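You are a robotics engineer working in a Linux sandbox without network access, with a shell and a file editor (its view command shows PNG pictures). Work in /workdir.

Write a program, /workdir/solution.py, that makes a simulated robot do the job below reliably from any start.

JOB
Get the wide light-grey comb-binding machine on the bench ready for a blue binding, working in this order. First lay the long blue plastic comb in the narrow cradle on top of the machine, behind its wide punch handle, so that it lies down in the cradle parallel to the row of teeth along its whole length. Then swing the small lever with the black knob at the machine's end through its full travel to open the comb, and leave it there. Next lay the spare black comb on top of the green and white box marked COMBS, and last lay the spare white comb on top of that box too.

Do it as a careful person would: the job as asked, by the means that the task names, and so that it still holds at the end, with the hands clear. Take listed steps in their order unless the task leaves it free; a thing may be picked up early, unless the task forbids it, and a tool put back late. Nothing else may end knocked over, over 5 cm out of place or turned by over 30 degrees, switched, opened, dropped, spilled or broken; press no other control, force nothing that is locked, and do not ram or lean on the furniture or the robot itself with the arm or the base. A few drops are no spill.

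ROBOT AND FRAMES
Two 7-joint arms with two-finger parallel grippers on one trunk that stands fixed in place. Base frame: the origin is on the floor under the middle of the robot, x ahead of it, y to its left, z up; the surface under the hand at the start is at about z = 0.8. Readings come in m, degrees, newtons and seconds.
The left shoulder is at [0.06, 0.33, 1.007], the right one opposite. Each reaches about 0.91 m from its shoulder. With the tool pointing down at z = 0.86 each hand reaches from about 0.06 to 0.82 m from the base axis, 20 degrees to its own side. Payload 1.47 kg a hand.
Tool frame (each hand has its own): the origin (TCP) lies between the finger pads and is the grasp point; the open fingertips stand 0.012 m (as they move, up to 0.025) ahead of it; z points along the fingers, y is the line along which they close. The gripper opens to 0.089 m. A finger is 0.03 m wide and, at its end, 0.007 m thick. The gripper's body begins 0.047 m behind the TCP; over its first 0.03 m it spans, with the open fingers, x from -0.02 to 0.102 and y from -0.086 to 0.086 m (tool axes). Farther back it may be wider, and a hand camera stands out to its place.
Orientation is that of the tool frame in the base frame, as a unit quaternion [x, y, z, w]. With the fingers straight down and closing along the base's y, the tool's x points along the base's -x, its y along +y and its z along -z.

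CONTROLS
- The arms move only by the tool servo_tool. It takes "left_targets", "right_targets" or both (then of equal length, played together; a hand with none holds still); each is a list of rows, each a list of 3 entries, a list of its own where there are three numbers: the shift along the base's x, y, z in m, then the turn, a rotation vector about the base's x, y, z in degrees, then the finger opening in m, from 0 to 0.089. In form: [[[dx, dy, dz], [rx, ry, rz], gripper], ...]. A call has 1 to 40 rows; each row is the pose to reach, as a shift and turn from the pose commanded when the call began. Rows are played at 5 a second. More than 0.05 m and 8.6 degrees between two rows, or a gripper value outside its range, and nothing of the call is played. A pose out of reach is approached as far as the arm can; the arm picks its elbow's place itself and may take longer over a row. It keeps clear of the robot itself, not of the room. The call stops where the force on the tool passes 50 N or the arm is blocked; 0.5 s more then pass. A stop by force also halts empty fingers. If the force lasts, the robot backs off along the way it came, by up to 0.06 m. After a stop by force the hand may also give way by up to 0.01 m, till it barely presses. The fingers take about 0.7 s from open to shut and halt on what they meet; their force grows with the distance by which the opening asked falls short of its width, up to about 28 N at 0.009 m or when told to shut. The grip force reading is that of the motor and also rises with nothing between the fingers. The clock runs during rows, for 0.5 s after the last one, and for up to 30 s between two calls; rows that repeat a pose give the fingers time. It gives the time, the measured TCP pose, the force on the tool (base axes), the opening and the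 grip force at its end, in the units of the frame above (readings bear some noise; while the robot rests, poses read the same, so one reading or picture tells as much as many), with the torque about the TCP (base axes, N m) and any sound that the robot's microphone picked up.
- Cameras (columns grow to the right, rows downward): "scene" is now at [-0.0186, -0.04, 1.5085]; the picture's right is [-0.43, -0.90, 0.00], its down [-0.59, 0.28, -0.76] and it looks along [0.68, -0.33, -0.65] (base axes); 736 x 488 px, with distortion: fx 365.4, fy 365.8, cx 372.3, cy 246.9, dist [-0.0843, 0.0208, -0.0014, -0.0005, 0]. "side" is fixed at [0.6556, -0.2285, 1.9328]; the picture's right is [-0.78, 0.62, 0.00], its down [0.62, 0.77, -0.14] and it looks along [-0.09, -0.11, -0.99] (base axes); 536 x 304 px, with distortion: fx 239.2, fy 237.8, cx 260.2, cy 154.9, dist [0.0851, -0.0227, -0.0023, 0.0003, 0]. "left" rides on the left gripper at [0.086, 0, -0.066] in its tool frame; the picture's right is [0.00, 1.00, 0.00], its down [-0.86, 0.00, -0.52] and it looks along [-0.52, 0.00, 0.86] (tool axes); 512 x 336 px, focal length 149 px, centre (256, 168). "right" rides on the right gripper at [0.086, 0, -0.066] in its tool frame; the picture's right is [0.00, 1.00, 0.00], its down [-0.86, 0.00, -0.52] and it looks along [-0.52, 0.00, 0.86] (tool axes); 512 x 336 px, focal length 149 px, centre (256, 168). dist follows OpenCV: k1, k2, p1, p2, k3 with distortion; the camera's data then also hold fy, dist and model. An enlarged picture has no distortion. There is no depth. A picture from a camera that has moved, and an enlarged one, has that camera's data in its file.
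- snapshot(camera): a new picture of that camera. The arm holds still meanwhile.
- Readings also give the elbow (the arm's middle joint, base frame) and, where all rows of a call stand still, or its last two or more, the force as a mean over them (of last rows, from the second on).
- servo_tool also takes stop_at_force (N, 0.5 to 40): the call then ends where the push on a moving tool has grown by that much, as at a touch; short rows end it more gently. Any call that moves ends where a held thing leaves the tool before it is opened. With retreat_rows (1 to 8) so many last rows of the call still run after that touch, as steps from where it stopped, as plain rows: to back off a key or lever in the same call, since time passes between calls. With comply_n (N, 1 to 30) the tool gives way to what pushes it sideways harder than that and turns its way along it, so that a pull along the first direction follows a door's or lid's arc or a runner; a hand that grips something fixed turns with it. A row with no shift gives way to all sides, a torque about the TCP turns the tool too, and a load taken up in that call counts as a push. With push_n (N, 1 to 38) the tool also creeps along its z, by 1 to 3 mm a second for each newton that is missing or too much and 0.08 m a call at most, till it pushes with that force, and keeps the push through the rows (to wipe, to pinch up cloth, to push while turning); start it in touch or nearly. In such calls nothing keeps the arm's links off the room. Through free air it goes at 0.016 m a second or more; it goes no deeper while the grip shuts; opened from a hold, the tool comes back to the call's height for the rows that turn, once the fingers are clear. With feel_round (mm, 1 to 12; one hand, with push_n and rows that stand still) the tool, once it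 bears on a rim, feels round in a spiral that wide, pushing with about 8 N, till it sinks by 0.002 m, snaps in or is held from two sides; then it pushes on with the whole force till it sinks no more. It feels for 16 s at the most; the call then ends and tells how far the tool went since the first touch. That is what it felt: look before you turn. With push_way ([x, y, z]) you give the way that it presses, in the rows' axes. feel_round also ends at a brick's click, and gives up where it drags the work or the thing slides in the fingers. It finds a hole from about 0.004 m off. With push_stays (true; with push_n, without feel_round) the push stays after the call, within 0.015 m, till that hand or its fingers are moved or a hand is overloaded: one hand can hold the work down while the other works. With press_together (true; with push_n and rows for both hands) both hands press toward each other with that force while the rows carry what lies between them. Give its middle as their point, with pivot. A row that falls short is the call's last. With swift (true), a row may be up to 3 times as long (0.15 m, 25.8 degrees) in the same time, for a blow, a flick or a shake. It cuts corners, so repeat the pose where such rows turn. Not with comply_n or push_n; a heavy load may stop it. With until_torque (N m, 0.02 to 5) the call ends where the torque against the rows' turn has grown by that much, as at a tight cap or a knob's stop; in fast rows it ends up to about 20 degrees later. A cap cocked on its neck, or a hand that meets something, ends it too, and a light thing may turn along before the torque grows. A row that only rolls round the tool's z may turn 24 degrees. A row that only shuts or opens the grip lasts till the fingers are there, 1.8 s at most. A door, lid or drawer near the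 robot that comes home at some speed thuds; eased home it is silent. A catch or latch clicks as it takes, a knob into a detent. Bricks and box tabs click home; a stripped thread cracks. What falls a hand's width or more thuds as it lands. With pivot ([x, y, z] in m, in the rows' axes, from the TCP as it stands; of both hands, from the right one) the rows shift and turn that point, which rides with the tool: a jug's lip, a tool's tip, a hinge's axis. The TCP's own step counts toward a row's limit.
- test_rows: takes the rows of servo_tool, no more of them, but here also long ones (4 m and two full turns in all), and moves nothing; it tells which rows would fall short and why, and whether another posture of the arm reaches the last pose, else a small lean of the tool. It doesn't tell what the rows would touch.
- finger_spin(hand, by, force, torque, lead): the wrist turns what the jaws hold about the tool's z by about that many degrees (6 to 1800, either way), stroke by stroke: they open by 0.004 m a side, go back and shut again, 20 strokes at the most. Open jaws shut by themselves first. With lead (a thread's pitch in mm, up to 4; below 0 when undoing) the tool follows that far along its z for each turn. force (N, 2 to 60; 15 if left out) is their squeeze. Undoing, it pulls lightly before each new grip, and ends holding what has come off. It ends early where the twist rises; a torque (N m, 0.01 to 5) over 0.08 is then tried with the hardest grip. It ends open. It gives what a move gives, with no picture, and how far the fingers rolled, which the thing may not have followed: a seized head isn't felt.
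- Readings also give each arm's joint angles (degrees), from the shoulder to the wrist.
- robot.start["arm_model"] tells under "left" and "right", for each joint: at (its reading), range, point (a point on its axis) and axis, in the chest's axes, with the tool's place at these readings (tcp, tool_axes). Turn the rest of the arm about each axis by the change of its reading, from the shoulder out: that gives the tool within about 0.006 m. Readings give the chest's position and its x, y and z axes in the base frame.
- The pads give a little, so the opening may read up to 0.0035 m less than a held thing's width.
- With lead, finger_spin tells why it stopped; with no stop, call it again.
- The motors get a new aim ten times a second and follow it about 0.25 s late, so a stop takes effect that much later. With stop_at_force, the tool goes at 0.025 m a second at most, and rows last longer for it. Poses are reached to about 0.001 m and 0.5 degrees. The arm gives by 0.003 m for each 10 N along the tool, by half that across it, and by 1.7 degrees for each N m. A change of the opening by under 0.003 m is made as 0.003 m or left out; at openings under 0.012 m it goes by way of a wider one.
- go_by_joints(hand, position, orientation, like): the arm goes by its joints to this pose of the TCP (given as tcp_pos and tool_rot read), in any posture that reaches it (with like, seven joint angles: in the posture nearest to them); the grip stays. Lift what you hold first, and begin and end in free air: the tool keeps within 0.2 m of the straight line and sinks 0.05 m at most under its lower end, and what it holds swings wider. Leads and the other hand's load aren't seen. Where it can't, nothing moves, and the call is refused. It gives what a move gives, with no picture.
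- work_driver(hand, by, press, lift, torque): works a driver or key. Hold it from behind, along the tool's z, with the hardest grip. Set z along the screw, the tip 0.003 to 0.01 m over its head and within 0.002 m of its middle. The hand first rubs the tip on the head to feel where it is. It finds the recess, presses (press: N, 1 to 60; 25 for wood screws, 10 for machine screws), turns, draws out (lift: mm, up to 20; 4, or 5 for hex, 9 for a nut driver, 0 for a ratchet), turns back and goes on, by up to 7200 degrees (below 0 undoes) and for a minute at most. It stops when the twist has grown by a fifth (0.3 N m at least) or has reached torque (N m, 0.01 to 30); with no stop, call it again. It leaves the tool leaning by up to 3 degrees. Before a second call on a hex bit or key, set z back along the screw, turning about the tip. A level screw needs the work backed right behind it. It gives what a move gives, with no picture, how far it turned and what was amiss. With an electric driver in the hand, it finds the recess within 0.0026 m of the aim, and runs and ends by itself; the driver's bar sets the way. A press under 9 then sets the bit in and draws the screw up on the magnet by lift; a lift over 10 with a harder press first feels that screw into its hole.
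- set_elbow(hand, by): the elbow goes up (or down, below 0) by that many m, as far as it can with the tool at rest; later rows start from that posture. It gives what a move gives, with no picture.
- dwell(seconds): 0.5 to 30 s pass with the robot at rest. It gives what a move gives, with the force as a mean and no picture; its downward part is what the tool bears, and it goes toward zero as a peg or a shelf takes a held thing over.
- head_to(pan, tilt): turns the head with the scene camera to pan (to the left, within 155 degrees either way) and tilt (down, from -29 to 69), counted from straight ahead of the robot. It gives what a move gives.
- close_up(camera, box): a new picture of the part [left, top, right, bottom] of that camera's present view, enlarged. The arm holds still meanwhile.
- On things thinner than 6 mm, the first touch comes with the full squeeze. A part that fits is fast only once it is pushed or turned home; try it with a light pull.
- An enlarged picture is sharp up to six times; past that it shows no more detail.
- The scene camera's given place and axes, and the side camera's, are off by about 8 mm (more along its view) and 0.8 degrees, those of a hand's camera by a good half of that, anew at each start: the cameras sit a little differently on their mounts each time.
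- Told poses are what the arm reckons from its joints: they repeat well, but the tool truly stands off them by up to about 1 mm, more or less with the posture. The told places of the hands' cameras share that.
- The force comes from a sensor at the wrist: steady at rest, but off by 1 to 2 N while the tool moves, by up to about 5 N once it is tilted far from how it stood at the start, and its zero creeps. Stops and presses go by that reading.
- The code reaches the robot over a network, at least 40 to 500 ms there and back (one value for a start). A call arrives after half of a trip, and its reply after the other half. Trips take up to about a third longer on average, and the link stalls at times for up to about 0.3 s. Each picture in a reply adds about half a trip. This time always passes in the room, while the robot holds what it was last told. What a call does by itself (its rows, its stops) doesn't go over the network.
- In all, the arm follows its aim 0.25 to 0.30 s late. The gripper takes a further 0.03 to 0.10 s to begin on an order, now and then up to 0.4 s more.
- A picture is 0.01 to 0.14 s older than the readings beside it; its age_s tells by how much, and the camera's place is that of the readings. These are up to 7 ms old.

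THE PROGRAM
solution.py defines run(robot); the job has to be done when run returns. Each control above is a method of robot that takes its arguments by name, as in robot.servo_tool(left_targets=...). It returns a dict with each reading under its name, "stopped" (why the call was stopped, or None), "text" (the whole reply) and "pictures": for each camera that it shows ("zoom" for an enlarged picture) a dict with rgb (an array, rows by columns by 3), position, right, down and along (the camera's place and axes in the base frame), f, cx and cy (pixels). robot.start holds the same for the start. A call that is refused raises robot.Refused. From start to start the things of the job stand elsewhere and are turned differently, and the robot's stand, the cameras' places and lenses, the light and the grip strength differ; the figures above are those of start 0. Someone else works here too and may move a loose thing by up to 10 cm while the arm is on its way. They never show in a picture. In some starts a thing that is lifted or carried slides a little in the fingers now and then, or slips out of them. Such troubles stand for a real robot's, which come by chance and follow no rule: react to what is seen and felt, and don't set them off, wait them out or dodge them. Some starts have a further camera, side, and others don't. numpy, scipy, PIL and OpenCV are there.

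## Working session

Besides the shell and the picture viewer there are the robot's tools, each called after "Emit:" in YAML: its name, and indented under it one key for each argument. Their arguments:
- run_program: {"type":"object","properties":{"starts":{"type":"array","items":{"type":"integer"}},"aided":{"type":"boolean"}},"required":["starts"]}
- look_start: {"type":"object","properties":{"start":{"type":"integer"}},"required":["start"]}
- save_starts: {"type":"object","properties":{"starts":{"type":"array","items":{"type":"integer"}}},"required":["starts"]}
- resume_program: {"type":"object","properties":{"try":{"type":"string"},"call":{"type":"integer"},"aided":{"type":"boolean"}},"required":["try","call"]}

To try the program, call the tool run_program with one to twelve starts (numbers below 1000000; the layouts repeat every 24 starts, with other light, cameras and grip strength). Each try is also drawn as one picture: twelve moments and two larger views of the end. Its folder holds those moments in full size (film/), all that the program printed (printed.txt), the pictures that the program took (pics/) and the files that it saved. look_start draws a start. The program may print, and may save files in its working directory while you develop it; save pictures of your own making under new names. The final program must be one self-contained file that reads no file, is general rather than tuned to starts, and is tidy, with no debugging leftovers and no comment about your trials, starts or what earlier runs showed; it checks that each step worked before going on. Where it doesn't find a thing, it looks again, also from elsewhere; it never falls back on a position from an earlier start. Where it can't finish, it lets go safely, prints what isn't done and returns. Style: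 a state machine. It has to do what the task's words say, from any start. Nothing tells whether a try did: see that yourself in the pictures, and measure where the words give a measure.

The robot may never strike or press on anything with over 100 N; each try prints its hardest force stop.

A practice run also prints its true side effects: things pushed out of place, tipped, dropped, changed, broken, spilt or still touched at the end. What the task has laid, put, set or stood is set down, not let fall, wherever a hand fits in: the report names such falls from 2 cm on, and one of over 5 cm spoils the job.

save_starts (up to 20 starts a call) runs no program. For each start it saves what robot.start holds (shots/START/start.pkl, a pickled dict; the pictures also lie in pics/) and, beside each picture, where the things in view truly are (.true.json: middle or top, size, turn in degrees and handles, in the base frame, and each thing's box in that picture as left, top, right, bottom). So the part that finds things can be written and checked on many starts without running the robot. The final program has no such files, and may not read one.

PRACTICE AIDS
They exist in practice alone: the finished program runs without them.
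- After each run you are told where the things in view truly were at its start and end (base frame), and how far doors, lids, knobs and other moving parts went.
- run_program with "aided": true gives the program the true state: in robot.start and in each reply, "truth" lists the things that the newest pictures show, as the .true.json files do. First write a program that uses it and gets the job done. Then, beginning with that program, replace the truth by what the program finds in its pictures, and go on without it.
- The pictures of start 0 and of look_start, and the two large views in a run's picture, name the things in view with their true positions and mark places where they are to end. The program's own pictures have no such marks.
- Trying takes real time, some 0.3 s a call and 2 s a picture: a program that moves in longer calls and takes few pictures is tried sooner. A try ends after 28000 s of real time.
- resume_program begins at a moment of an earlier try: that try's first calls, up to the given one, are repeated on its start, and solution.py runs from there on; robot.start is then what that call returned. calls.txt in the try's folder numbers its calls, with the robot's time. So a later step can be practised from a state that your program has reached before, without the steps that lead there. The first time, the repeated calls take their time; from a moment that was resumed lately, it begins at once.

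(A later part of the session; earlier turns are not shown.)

Emit:
run_program:
  starts: [240,241,242,243,244,245,246,247,248,249,250,251]

```text
start 240: the program ran to its end; ended at 316 s after 184 calls; force stops 0; side effects: none; picture: runs/031_start240/film.png
truly, at the start (base frame, m): binding comb middle [0.375, -0.375, 0.806], turned 45.0 degrees; comb cradle top [0.601, -0.601, 0.875], turned -135.0 degrees; comb opening lever middle [0.461, -0.727, 0.928], turned to 0.0 degrees (shut 0.0, open 70.0); binding comb middle [0.679, -0.339, 0.806], turned -45.0 degrees; comb box middle [0.731, -0.077, 0.83], turned -144.0 degrees; binding comb middle [0.707, -0.311, 0.806], turned -45.0 degrees; comb binder lever middle [0.489, -0.488, 1.011], turned to -0.0 degrees (shut 0.0, open 55.0); comb binder middle [0.52, -0.52, 0.846], turned -135.0 degrees
truly, at the end (base frame, m): binding comb middle [0.602, -0.601, 0.881], turned 45.0 degrees; comb cradle top [0.601, -0.601, 0.875], turned -135.0 degrees; comb opening lever middle [0.41, -0.675, 0.877], turned to 70.0 degrees (shut 0.0, open 70.0); binding comb middle [0.746, -0.095, 0.866], turned 37.0 degrees; comb box middle [0.731, -0.077, 0.83], turned -144.0 degrees; binding comb middle [0.718, -0.06, 0.866], turned -144.0 degrees
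truly, parts that move: comb opening lever turns from 0 (shut) to 70 (open) degrees: 0 at the start, 0 to 70 on the way, 70 at the end; comb binder lever turns from 0 (shut) to 55 (open) degrees: -0 at the start, -0 to -0 on the way, -0 at the end; time stamp print bar slides from 0 (shut) to 2 (open) mm: -0 at the start, -0 to -0 on the way, -0 at the end; check writer lever turns from 0 (shut) to 55 (open) degrees: -0 at the start, -0 to -0 on the way, -0 at the end; sharpener crank turns from 0 (shut) to 360 (open) degrees: 0 at the start, 0 to 0 on the way, 0 at the end
Done: laying the blue comb in the cradle
Done: swinging the lever through its travel
Done: laying the black comb on the box
Done: laying the white comb on the box

start 241: the program ran to its end; ended at 355 s after 200 calls; force stops 0; side effects: none; picture: runs/031_start241/film.png
truly, at the start (base frame, m): binding comb middle [0.28, -0.05, 0.806], turned 90.0 degrees; comb cradle top [0.6, -0.05, 0.875], turned -90.0 degrees; comb opening lever middle [0.59, -0.238, 0.928], turned to 0.0 degrees (shut 0.0, open 70.0); binding comb middle [0.47, 0.19, 0.806], turned 0.0 degrees; comb box middle [0.32, 0.451, 0.83], turned -49.0 degrees; binding comb middle [0.47, 0.23, 0.806], turned 0.0 degrees; comb binder lever middle [0.441, -0.05, 1.011], turned to -0.0 degrees (shut 0.0, open 55.0); comb binder middle [0.485, -0.05, 0.846], turned -90.0 degrees; ink pad middle [0.536, -0.37, 0.808], turned -90.0 degrees
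truly, at the end (base frame, m): binding comb middle [0.6, -0.051, 0.881], turned 90.0 degrees; comb cradle top [0.6, -0.05, 0.875], turned -90.0 degrees; comb opening lever middle [0.517, -0.238, 0.877], turned to 70.0 degrees (shut 0.0, open 70.0); binding comb middle [0.336, 0.465, 0.866], turned -49.0 degrees; comb box middle [0.32, 0.451, 0.83], turned -49.0 degrees; binding comb middle [0.306, 0.436, 0.866], turned -49.0 degrees
truly, parts that move: comb opening lever turns from 0 (shut) to 70 (open) degrees: 0 at the start, 0 to 70 on the way, 70 at the end; comb binder lever turns from 0 (shut) to 55 (open) degrees: -0 at the start, -0 to -0 on the way, -0 at the end; sharpener crank turns from 0 (shut) to 360 (open) degrees: 0 at the start, 0 to 0 on the way, 0 at the end; check writer lever turns from 0 (shut) to 55 (open) degrees: -0 at the start, -0 to -0 on the way, -0 at the end; time stamp print bar slides from 0 (shut) to 2 (open) mm: -0 at the start, -0 to -0 on the way, -0 at the end; seal embosser lever turns from 0 (shut) to 55 (open) degrees: -0 at the start, -0 to -0 on the way, -0 at the end; heavy stapler lever turns from 0 (shut) to 55 (open) degrees: -0 at the start, -0 to -0 on the way, -0 at the end; bench window right crank turns from 0 (shut) to 1440 (open) degrees: 0 at the start, 0 to 0 on the way, 0 at the end
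Done: laying the blue comb in the cradle
Done: swinging the lever through its travel
Done: laying the black comb on the box
Done: laying the white comb on the box

start 242: the program ran to its end; ended at 328 s after 190 calls; force stops 0; side effects: none; picture: runs/031_start242/film.png
truly, at the start (base frame, m): binding comb middle [0.28, 0.05, 0.806], turned 90.0 degrees; comb cradle top [0.6, 0.05, 0.875], turned -90.0 degrees; comb opening lever middle [0.59, -0.138, 0.928], turned to 0.0 degrees (shut 0.0, open 70.0); binding comb middle [0.47, 0.29, 0.806], turned 0.0 degrees; comb box middle [0.276, 0.505, 0.83], turned 77.0 degrees; binding comb middle [0.47, 0.33, 0.806], turned 0.0 degrees; comb binder lever middle [0.441, 0.05, 1.011], turned to -0.0 degrees (shut 0.0, open 55.0); comb binder middle [0.485, 0.05, 0.846], turned -90.0 degrees
truly, at the end (base frame, m): binding comb middle [0.6, 0.052, 0.881], turned 90.0 degrees; comb cradle top [0.6, 0.05, 0.875], turned -90.0 degrees; comb opening lever middle [0.517, -0.138, 0.877], turned to 70.0 degrees (shut 0.0, open 70.0); binding comb middle [0.258, 0.506, 0.866], turned 77.0 degrees; comb box middle [0.276, 0.505, 0.83], turned 77.0 degrees; binding comb middle [0.296, 0.5, 0.866], turned 77.0 degrees
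truly, parts that move: comb opening lever turns from 0 (shut) to 70 (open) degrees: 0 at the start, 0 to 70 on the way, 70 at the end; comb binder lever turns from 0 (shut) to 55 (open) degrees: -0 at the start, -0 to -0 on the way, -0 at the end; time stamp print bar slides from 0 (shut) to 2 (open) mm: -0 at the start, -0 to -0 on the way, -0 at the end; sharpener crank turns from 0 (shut) to 360 (open) degrees: 0 at the start, 0 to 0 on the way, 0 at the end; check writer lever turns from 0 (shut) to 55 (open) degrees: -0 at the start, -0 to -0 on the way, -0 at the end; bench window right lock lever turns from 0 (shut) to 140 (open) degrees: -0 at the start, -0 to -0 on the way, -0 at the end; bench window right crank turns from 0 (shut) to 1440 (open) degrees: 0 at the start, 0 to 0 on the way, 0 at the end
Done: laying the blue comb in the cradle
Done: swinging the lever through its travel
Done: laying the black comb on the box
Done: laying the white comb on the box

start 243: the program ran to its end; ended at 377 s after 183 calls; force stops 0; side effects: none; picture: runs/031_start243/film.png
truly, at the start (base frame, m): binding comb middle [0.33, 0.2, 0.806], turned 90.0 degrees; comb cradle top [0.65, 0.2, 0.875], turned -90.0 degrees; comb opening lever middle [0.64, 0.012, 0.928], turned to 0.0 degrees (shut 0.0, open 70.0); binding comb middle [0.52, 0.44, 0.806], turned 0.0 degrees; comb box middle [0.361, 0.645, 0.83], turned -136.0 degrees; binding comb middle [0.52, 0.48, 0.806], turned 0.0 degrees; comb binder lever middle [0.491, 0.2, 1.011], turned to -0.0 degrees (shut 0.0, open 55.0); ink pad middle [0.586, -0.12, 0.808], turned -90.0 degrees
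truly, at the end (base frame, m): binding comb middle [0.651, 0.201, 0.881], turned 90.0 degrees; comb cradle top [0.65, 0.2, 0.875], turned -90.0 degrees; comb opening lever middle [0.567, 0.012, 0.877], turned to 70.0 degrees (shut 0.0, open 70.0); binding comb middle [0.376, 0.63, 0.866], turned 44.0 degrees; comb box middle [0.361, 0.645, 0.83], turned -136.0 degrees; binding comb middle [0.35, 0.66, 0.866], turned 44.0 degrees
truly, parts that move: comb opening lever turns from 0 (shut) to 70 (open) degrees: 0 at the start, 0 to 70 on the way, 70 at the end; comb binder lever turns from 0 (shut) to 55 (open) degrees: -0 at the start, -0 to -0 on the way, -0 at the end; sharpener crank turns from 0 (shut) to 360 (open) degrees: 0 at the start, 0 to 0 on the way, 0 at the end; check writer lever turns from 0 (shut) to 55 (open) degrees: -0 at the start, -0 to -0 on the way, -0 at the end; time stamp print bar slides from 0 (shut) to 2 (open) mm: -0 at the start, -0 to -0 on the way, -0 at the end
Done: laying the blue comb in the cradle
Done: swinging the lever through its travel
Done: laying the black comb on the box
Done: laying the white comb on the box

start 244: the program ran to its end; ended at 338 s after 190 calls; force stops 0; side effects: none; picture: runs/031_start244/film.png
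truly, at the start (base frame, m): binding comb middle [0.23, 0.05, 0.806], turned 90.0 degrees; comb cradle top [0.55, 0.05, 0.875], turned -90.0 degrees; comb opening lever middle [0.54, -0.138, 0.928], turned to 0.0 degrees (shut 0.0, open 70.0); binding comb middle [0.42, 0.29, 0.806], turned 0.0 degrees; comb box middle [0.289, 0.535, 0.83], turned 117.0 degrees; binding comb middle [0.42, 0.33, 0.806], turned 0.0 degrees; comb binder lever middle [0.391, 0.05, 1.011], turned to -0.0 degrees (shut 0.0, open 55.0); comb binder middle [0.435, 0.05, 0.846], turned -90.0 degrees; ink pad middle [0.486, -0.27, 0.808], turned -90.0 degrees
truly, at the end (base frame, m): binding comb middle [0.551, 0.05, 0.881], turned 90.0 degrees; comb cradle top [0.55, 0.05, 0.875], turned -90.0 degrees; comb opening lever middle [0.467, -0.138, 0.877], turned to 70.0 degrees (shut 0.0, open 70.0); binding comb middle [0.272, 0.525, 0.866], turned 116.0 degrees; comb box middle [0.289, 0.535, 0.83], turned 116.0 degrees; binding comb middle [0.309, 0.544, 0.866], turned 116.0 degrees
truly, parts that move: comb opening lever turns from 0 (shut) to 70 (open) degrees: 0 at the start, 0 to 70 on the way, 70 at the end; comb binder lever turns from 0 (shut) to 55 (open) degrees: -0 at the start, -0 to -0 on the way, -0 at the end; time stamp print bar slides from 0 (shut) to 2 (open) mm: -0 at the start, -0 to -0 on the way, -0 at the end; sharpener crank turns from 0 (shut) to 360 (open) degrees: 0 at the start, 0 to 0 on the way, 0 at the end; check writer lever turns from 0 (shut) to 55 (open) degrees: -0 at the start, -0 to -0 on the way, -0 at the end; bench window right lock lever turns from 0 (shut) to 140 (open) degrees: -0 at the start, -0 to -0 on the way, -0 at the end; bench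 window left lock lever turns from 0 (shut) to 140 (open) degrees: -0 at the start, -0 to -0 on the way, -0 at the end; seal embosser lever turns from 0 (shut) to 55 (open) degrees: -0 at the start, -0 to -0 on the way, -0 at the end
Done: laying the blue comb in the cradle
Done: swinging the lever through its travel
Done: laying the black comb on the box
Done: laying the white comb on the box

start 245: the program ran to its end; ended at 357 s after 205 calls; force stops 0; side effects: none; picture: runs/031_start245/film.png
truly, at the start (base frame, m): binding comb middle [0.23, -0.05, 0.806], turned 90.0 degrees; comb cradle top [0.55, -0.05, 0.875], turned -90.0 degrees; comb opening lever middle [0.54, -0.238, 0.928], turned to 0.0 degrees (shut 0.0, open 70.0); binding comb middle [0.42, 0.19, 0.806], turned 0.0 degrees; comb box middle [0.26, 0.438, 0.83], turned -59.0 degrees; binding comb middle [0.42, 0.23, 0.806], turned 0.0 degrees; comb binder lever middle [0.391, -0.05, 1.011], turned to -0.0 degrees (shut 0.0, open 55.0); comb binder middle [0.435, -0.05, 0.846], turned -90.0 degrees; ink pad middle [0.486, -0.37, 0.808], turned -90.0 degrees
truly, at the end (base frame, m): binding comb middle [0.55, -0.049, 0.881], turned 90.0 degrees; comb cradle top [0.55, -0.05, 0.875], turned -90.0 degrees; comb opening lever middle [0.467, -0.238, 0.877], turned to 70.0 degrees (shut 0.0, open 70.0); binding comb middle [0.28, 0.448, 0.866], turned -59.0 degrees; comb box middle [0.26, 0.438, 0.83], turned -59.0 degrees; binding comb middle [0.244, 0.424, 0.866], turned -59.0 degrees
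truly, parts that move: comb opening lever turns from 0 (shut) to 70 (open) degrees: 0 at the start, 0 to 70 on the way, 70 at the end; comb binder lever turns from 0 (shut) to 55 (open) degrees: -0 at the start, -0 to -0 on the way, -0 at the end; check writer lever turns from 0 (shut) to 55 (open) degrees: -0 at the start, -0 to -0 on the way, -0 at the end; sharpener crank turns from 0 (shut) to 360 (open) degrees: 0 at the start, 0 to 0 on the way, 0 at the end; time stamp print bar slides from 0 (shut) to 2 (open) mm: -0 at the start, -0 to -0 on the way, -0 at the end; seal embosser lever turns from 0 (shut) to 55 (open) degrees: -0 at the start, -0 to -0 on the way, -0 at the end; heavy stapler lever turns from 0 (shut) to 55 (open) degrees: -0 at the start, -0 to -0 on the way, -0 at the end; bench window right crank turns from 0 (shut) to 1440 (open) degrees: 0 at the start, 0 to 0 on the way, 0 at the end
Done: laying the blue comb in the cradle
Done: swinging the lever through its travel
Done: laying the black comb on the box
Done: laying the white comb on the box

start 246: the program ran to its end; ended at 363 s after 198 calls; force stops 0; side effects: none; picture: runs/031_start246/film.png
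truly, at the start (base frame, m): binding comb middle [0.28, -0.05, 0.806], turned 90.0 degrees; comb cradle top [0.6, -0.05, 0.875], turned -90.0 degrees; comb opening lever middle [0.59, -0.238, 0.928], turned to 0.0 degrees (shut 0.0, open 70.0); binding comb middle [0.47, 0.19, 0.806], turned 0.0 degrees; comb box middle [0.308, 0.449, 0.83], turned 91.0 degrees; binding comb middle [0.47, 0.23, 0.806], turned 0.0 degrees; comb binder lever middle [0.441, -0.05, 1.011], turned to -0.0 degrees (shut 0.0, open 55.0); comb binder middle [0.485, -0.05, 0.846], turned -90.0 degrees; ink pad middle [0.536, -0.37, 0.808], turned -90.0 degrees
truly, at the end (base frame, m): binding comb middle [0.602, -0.05, 0.881], turned -90.0 degrees; comb cradle top [0.6, -0.05, 0.875], turned -90.0 degrees; comb opening lever middle [0.517, -0.238, 0.877], turned to 70.0 degrees (shut 0.0, open 70.0); binding comb middle [0.291, 0.448, 0.866], turned 90.0 degrees; comb box middle [0.308, 0.449, 0.83], turned 91.0 degrees; binding comb middle [0.329, 0.45, 0.866], turned 90.0 degrees
truly, parts that move: comb opening lever turns from 0 (shut) to 70 (open) degrees: 0 at the start, 0 to 70 on the way, 70 at the end; comb binder lever turns from 0 (shut) to 55 (open) degrees: -0 at the start, -0 to -0 on the way, -0 at the end; sharpener crank turns from 0 (shut) to 360 (open) degrees: 0 at the start, 0 to 0 on the way, 0 at the end; check writer lever turns from 0 (shut) to 55 (open) degrees: -0 at the start, -0 to -0 on the way, -0 at the end; time stamp print bar slides from 0 (shut) to 2 (open) mm: -0 at the start, -0 to -0 on the way, -0 at the end; seal embosser lever turns from 0 (shut) to 55 (open) degrees: -0 at the start, -0 to -0 on the way, -0 at the end; bench window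 left lock lever turns from 0 (shut) to 140 (open) degrees: -0 at the start, -0 to -0 on the way, -0 at the end; bench window right lock lever turns from 0 (shut) to 140 (open) degrees: -0 at the start, -0 to -0 on the way, -0 at the end
Done: laying the blue comb in the cradle
Done: swinging the lever through its travel
Done: laying the black comb on the box
Done: laying the white comb on the box

start 247: the program ran to its end; ended at 334 s after 181 calls; force stops 0; side effects: none; picture: runs/031_start247/film.png
truly, at the start (base frame, m): binding comb middle [0.33, 0.4, 0.806], turned 90.0 degrees; comb cradle top [0.65, 0.4, 0.875], turned -90.0 degrees; comb opening lever middle [0.64, 0.212, 0.928], turned to 0.0 degrees (shut 0.0, open 70.0); binding comb middle [0.52, 0.64, 0.806], turned 0.0 degrees; comb box middle [0.465, 0.793, 0.83], turned 3.0 degrees; binding comb middle [0.52, 0.68, 0.806], turned 0.0 degrees; comb binder lever middle [0.491, 0.4, 1.011], turned to -0.0 degrees (shut 0.0, open 55.0); comb binder middle [0.535, 0.4, 0.846], turned -90.0 degrees
truly, at the end (base frame, m): binding comb middle [0.649, 0.397, 0.881], turned 90.0 degrees; comb cradle top [0.65, 0.4, 0.875], turned -90.0 degrees; comb opening lever middle [0.567, 0.212, 0.877], turned to 70.0 degrees (shut 0.0, open 70.0); binding comb middle [0.464, 0.814, 0.866], turned 3.0 degrees; comb box middle [0.465, 0.793, 0.83], turned 3.0 degrees; binding comb middle [0.469, 0.774, 0.866], turned 3.0 degrees
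truly, parts that move: comb opening lever turns from 0 (shut) to 70 (open) degrees: 0 at the start, 0 to 70 on the way, 70 at the end; comb binder lever turns from 0 (shut) to 55 (open) degrees: -0 at the start, -0 to -0 on the way, -0 at the end; sharpener crank turns from 0 (shut) to 360 (open) degrees: 0 at the start, 0 to 0 on the way, 0 at the end; time stamp print bar slides from 0 (shut) to 2 (open) mm: -0 at the start, -0 to -0 on the way, -0 at the end; check writer lever turns from 0 (shut) to 55 (open) degrees: -0 at the start, -0 to -0 on the way, -0 at the end; bench window right crank turns from 0 (shut) to 1440 (open) degrees: 0 at the start, 0 to 0 on the way, 0 at the end
Done: laying the blue comb in the cradle
Done: swinging the lever through its travel
Done: laying the black comb on the box
Done: laying the white comb on the box

start 248: the program ran to its end; ended at 369 s after 175 calls; force stops 0; side effects: none; picture: runs/031_start248/film.png
truly, at the start (base frame, m): binding comb middle [0.33, 0.3, 0.806], turned 90.0 degrees; comb cradle top [0.65, 0.3, 0.875], turned -90.0 degrees; comb opening lever middle [0.64, 0.112, 0.928], turned to 0.0 degrees (shut 0.0, open 70.0); binding comb middle [0.52, 0.54, 0.806], turned 0.0 degrees; comb box middle [0.414, 0.82, 0.83], turned 97.0 degrees; binding comb middle [0.52, 0.58, 0.806], turned 0.0 degrees; comb binder lever middle [0.491, 0.3, 1.011], turned to -0.0 degrees (shut 0.0, open 55.0); comb binder middle [0.535, 0.3, 0.846], turned -90.0 degrees
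truly, at the end (base frame, m): binding comb middle [0.65, 0.299, 0.881], turned 90.0 degrees; comb cradle top [0.65, 0.3, 0.875], turned -90.0 degrees; comb opening lever middle [0.567, 0.112, 0.877], turned to 70.0 degrees (shut 0.0, open 70.0); binding comb middle [0.394, 0.817, 0.866], turned 97.0 degrees; comb box middle [0.414, 0.82, 0.83], turned 97.0 degrees; binding comb middle [0.436, 0.824, 0.866], turned 97.0 degrees
truly, parts that move: comb opening lever turns from 0 (shut) to 70 (open) degrees: 0 at the start, 0 to 70 on the way, 70 at the end; comb binder lever turns from 0 (shut) to 55 (open) degrees: -0 at the start, -0 to -0 on the way, -0 at the end; sharpener crank turns from 0 (shut) to 360 (open) degrees: 0 at the start, 0 to 0 on the way, 0 at the end; check writer lever turns from 0 (shut) to 55 (open) degrees: -0 at the start, -0 to -0 on the way, -0 at the end; time stamp print bar slides from 0 (shut) to 2 (open) mm: -0 at the start, -0 to -0 on the way, -0 at the end
Done: laying the blue comb in the cradle
Done: swinging the lever through its travel
Done: laying the black comb on the box
Done: laying the white comb on the box

start 249: the program ran to its end; ended at 376 s after 207 calls; force stops 0; side effects: none; picture: runs/031_start249/film.png
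truly, at the start (base frame, m): binding comb middle [0.33, 0.2, 0.806], turned 90.0 degrees; comb cradle top [0.65, 0.2, 0.875], turned -90.0 degrees; comb opening lever middle [0.64, 0.012, 0.928], turned to 0.0 degrees (shut 0.0, open 70.0); binding comb middle [0.52, 0.44, 0.806], turned 0.0 degrees; comb box middle [0.496, 0.563, 0.83], turned 1.0 degrees; binding comb middle [0.52, 0.48, 0.806], turned 0.0 degrees; comb binder lever middle [0.491, 0.2, 1.011], turned to -0.0 degrees (shut 0.0, open 55.0); ink pad middle [0.586, -0.12, 0.808], turned -90.0 degrees; comb binder middle [0.535, 0.2, 0.846], turned -90.0 degrees
truly, at the end (base frame, m): binding comb middle [0.649, 0.196, 0.881], turned 90.0 degrees; comb cradle top [0.65, 0.2, 0.875], turned -90.0 degrees; comb opening lever middle [0.567, 0.012, 0.877], turned to 70.0 degrees (shut 0.0, open 70.0); binding comb middle [0.498, 0.581, 0.866], turned 1.0 degrees; comb box middle [0.496, 0.563, 0.83], turned 1.0 degrees; binding comb middle [0.494, 0.54, 0.866], turned 1.0 degrees
truly, parts that move: comb opening lever turns from 0 (shut) to 70 (open) degrees: 0 at the start, 0 to 70 on the way, 70 at the end; comb binder lever turns from 0 (shut) to 55 (open) degrees: -0 at the start, -0 to -0 on the way, -0 at the end; sharpener crank turns from 0 (shut) to 360 (open) degrees: 0 at the start, 0 to 0 on the way, 0 at the end; time stamp print bar slides from 0 (shut) to 2 (open) mm: -0 at the start, -0 to -0 on the way, -0 at the end; check writer lever turns from 0 (shut) to 55 (open) degrees: -0 at the start, -0 to -0 on the way, -0 at the end; bench window right crank turns from 0 (shut) to 1440 (open) degrees: 0 at the start, 0 to 0 on the way, 0 at the end
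Done: laying the blue comb in the cradle
Done: swinging the lever through its travel
Done: laying the black comb on the box
Done: laying the white comb on the box

start 250: the program ran to its end; ended at 426 s after 233 calls; force stops 0; side effects: none; picture: runs/031_start250/film.png
truly, at the start (base frame, m): binding comb middle [0.23, 0.0, 0.806], turned 90.0 degrees; comb cradle top [0.55, 0.0, 0.875], turned -90.0 degrees; comb opening lever middle [0.54, -0.188, 0.928], turned to 0.0 degrees (shut 0.0, open 70.0); binding comb middle [0.42, 0.24, 0.806], turned 0.0 degrees; comb box middle [0.347, 0.447, 0.83], turned 91.0 degrees; binding comb middle [0.42, 0.28, 0.806], turned 0.0 degrees; comb binder lever middle [0.391, 0.0, 1.011], turned to -0.0 degrees (shut 0.0, open 55.0); comb binder middle [0.435, 0.0, 0.846], turned -90.0 degrees; ink pad middle [0.486, -0.32, 0.808], turned -90.0 degrees
truly, at the end (base frame, m): binding comb middle [0.549, -0.002, 0.881], turned 90.0 degrees; comb cradle top [0.55, 0.0, 0.875], turned -90.0 degrees; comb opening lever middle [0.467, -0.188, 0.877], turned to 70.0 degrees (shut 0.0, open 70.0); binding comb middle [0.328, 0.445, 0.866], turned 91.0 degrees; comb box middle [0.347, 0.447, 0.83], turned 91.0 degrees; binding comb middle [0.367, 0.45, 0.866], turned 90.0 degrees
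truly, parts that move: comb opening lever turns from 0 (shut) to 70 (open) degrees: 0 at the start, 0 to 70 on the way, 70 at the end; comb binder lever turns from 0 (shut) to 55 (open) degrees: -0 at the start, -0 to -0 on the way, -0 at the end; sharpener crank turns from 0 (shut) to 360 (open) degrees: 0 at the start, 0 to 0 on the way, 0 at the end; check writer lever turns from 0 (shut) to 55 (open) degrees: -0 at the start, -0 to -0 on the way, -0 at the end; time stamp print bar slides from 0 (shut) to 2 (open) mm: -0 at the start, -0 to -0 on the way, -0 at the end; seal embosser lever turns from 0 (shut) to 55 (open) degrees: -0 at the start, -0 to -0 on the way, -0 at the end; bench window right crank turns from 0 (shut) to 1440 (open) degrees: 0 at the start, 0 to 0 on the way, 0 at the end
aim: the cradle is not where it was
Done: laying the blue comb in the cradle
Done: swinging the lever through its travel
Done: laying the black comb on the box
Done: laying the white comb on the box

start 251: the program ran to its end; ended at 313 s after 180 calls; force stops 0; side effects: none; picture: runs/031_start251/film.png
truly, at the start (base frame, m): binding comb middle [0.33, 0.4, 0.806], turned 90.0 degrees; comb cradle top [0.65, 0.4, 0.875], turned -90.0 degrees; comb opening lever middle [0.64, 0.212, 0.928], turned to 0.0 degrees (shut 0.0, open 70.0); binding comb middle [0.52, 0.64, 0.806], turned 0.0 degrees; comb box middle [0.354, 0.861, 0.83], turned -81.0 degrees; binding comb middle [0.52, 0.68, 0.806], turned 0.0 degrees; comb binder lever middle [0.491, 0.4, 1.011], turned to -0.0 degrees (shut 0.0, open 55.0); comb binder middle [0.535, 0.4, 0.846], turned -90.0 degrees; rubber stamp middle [0.576, -0.05, 0.839], turned -90.0 degrees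; ink pad middle [0.586, 0.08, 0.808], turned -90.0 degrees
truly, at the end (base frame, m): binding comb middle [0.65, 0.401, 0.881], turned 90.0 degrees; comb cradle top [0.65, 0.4, 0.875], turned -90.0 degrees; comb opening lever middle [0.567, 0.212, 0.877], turned to 70.0 degrees (shut 0.0, open 70.0); binding comb middle [0.374, 0.864, 0.866], turned 99.0 degrees; comb box middle [0.354, 0.861, 0.83], turned -81.0 degrees; binding comb middle [0.334, 0.86, 0.866], turned 99.0 degrees
truly, parts that move: comb opening lever turns from 0 (shut) to 70 (open) degrees: 0 at the start, 0 to 70 on the way, 70 at the end; comb binder lever turns from 0 (shut) to 55 (open) degrees: -0 at the start, -0 to -0 on the way, -0 at the end; sharpener crank turns from 0 (shut) to 360 (open) degrees: 0 at the start, 0 to 0 on the way, 0 at the end; check writer lever turns from 0 (shut) to 55 (open) degrees: -0 at the start, -0 to -0 on the way, -0 at the end; time stamp print bar slides from 0 (shut) to 2 (open) mm: -0 at the start, -0 to -0 on the way, -0 at the end
Done: laying the blue comb in the cradle
Done: swinging the lever through its travel
Done: laying the black comb on the box
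Done: laying the white comb on the box
```

```bash
cd /workdir
cat sp.py; grep -n "close_up" runs/031_start250/calls.txt | head -20 | tr '\n' ';'; ls runs/031_start250/pics | grep png | head -24 | tr '\n' ' '
```

```text
import sys,cv2,numpy as np
run=sys.argv[1];ims=[]
for a in sys.argv[2:]:
    import glob
    p=glob.glob(f'runs/{run}/pics/{a}_*.png')[0]
    im=cv2.resize(cv2.imread(p),(736,483),interpolation=cv2.INTER_CUBIC);cv2.putText(im,a,(5,15),0,0.5,(0,0,255),1);ims.append(im)
while len(ims)%2 and len(ims)>1: ims.append(ims[0]*0)
cv2.imwrite('v/sv.png',np.vstack([np.hstack(ims[i:i+2]) for i in range(0,len(ims),2)]))
1:1 0.2 s close_up;2:2 0.7 s close_up;12:12 30.8 s close_up;22:22 49.7 s close_up;26:26 65.5 s close_up;27:27 67.3 s close_up;31:31 75.5 s close_up;39:39 87.9 s close_up;46:46 101.0 s close_up;65:65 136.0 s close_up;69:69 144.4 s close_up;70:70 146.2 s close_up;74:74 154.8 s close_up;86:86 171.2 s close_up;93:93 186.0 s close_up;109:109 213.6 s close_up;110:110 215.1 s close_up;111:111 217.0 s close_up;121:121 235.9 s close_up;128:128 255.6 s close_up;000_left.png 000_right.png 000_scene.png 000_side.png 001_zoom.png 002_zoom.png 015_zoom.png 028_zoom.png 033_zoom.png 034_zoom.png 040_zoom.png 050_zoom.png 059_zoom.png 083_zoom.png 088_zoom.png 089_zoom.png 094_zoom.png 108_zoom.png 116_zoom.png 135_zoom.png 136_zoom.png 137_zoom.png 149_zoom.png 157_zoom.png 
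```

View /workdir/runs/031_start250/film.png

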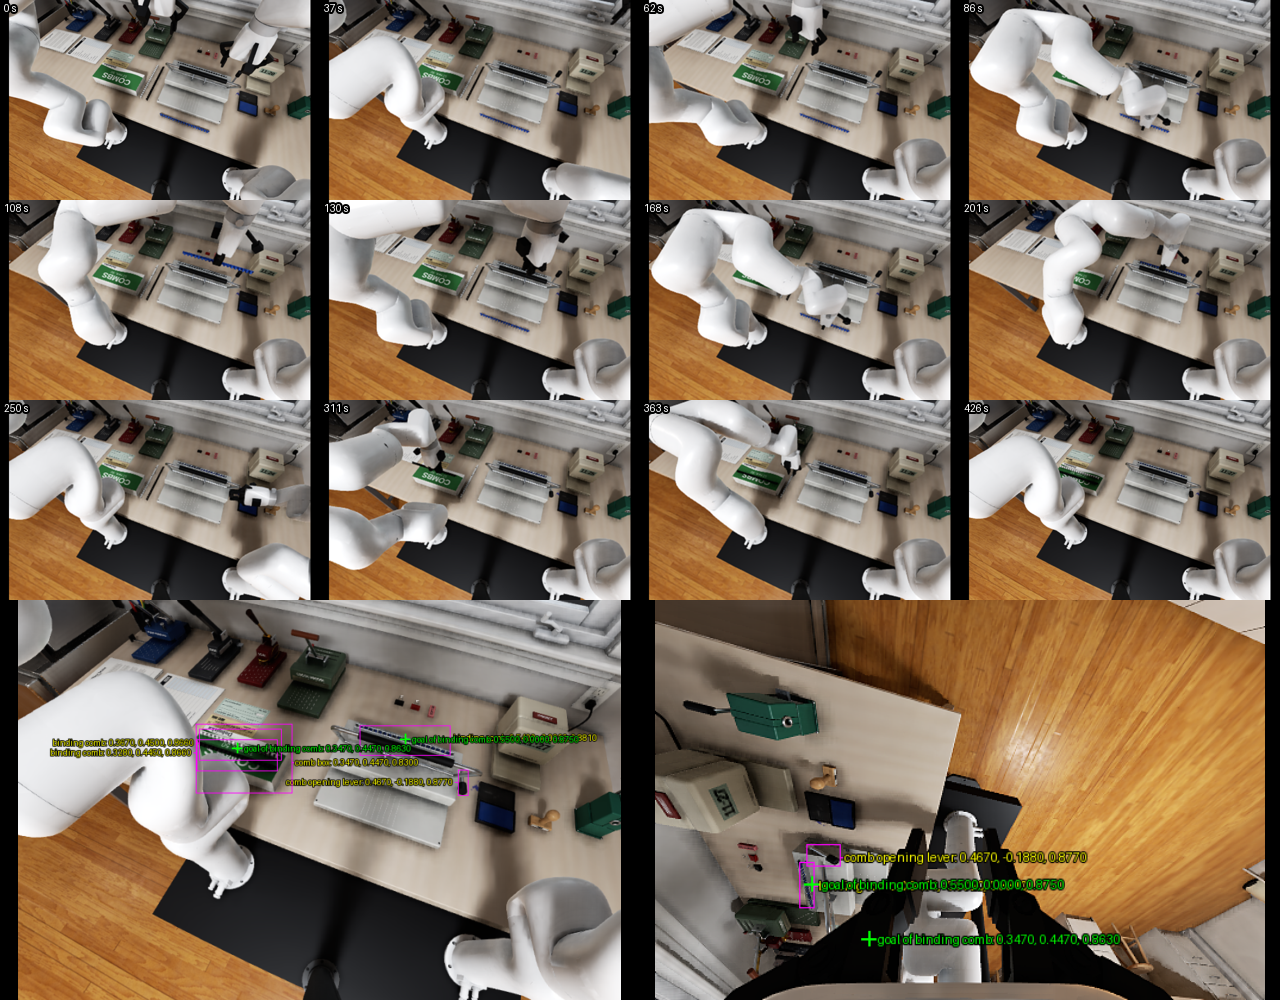

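```bash
cd /workdir && python3 sp.py 031_start250 015 059 083 116
```

```text
(no output)
```

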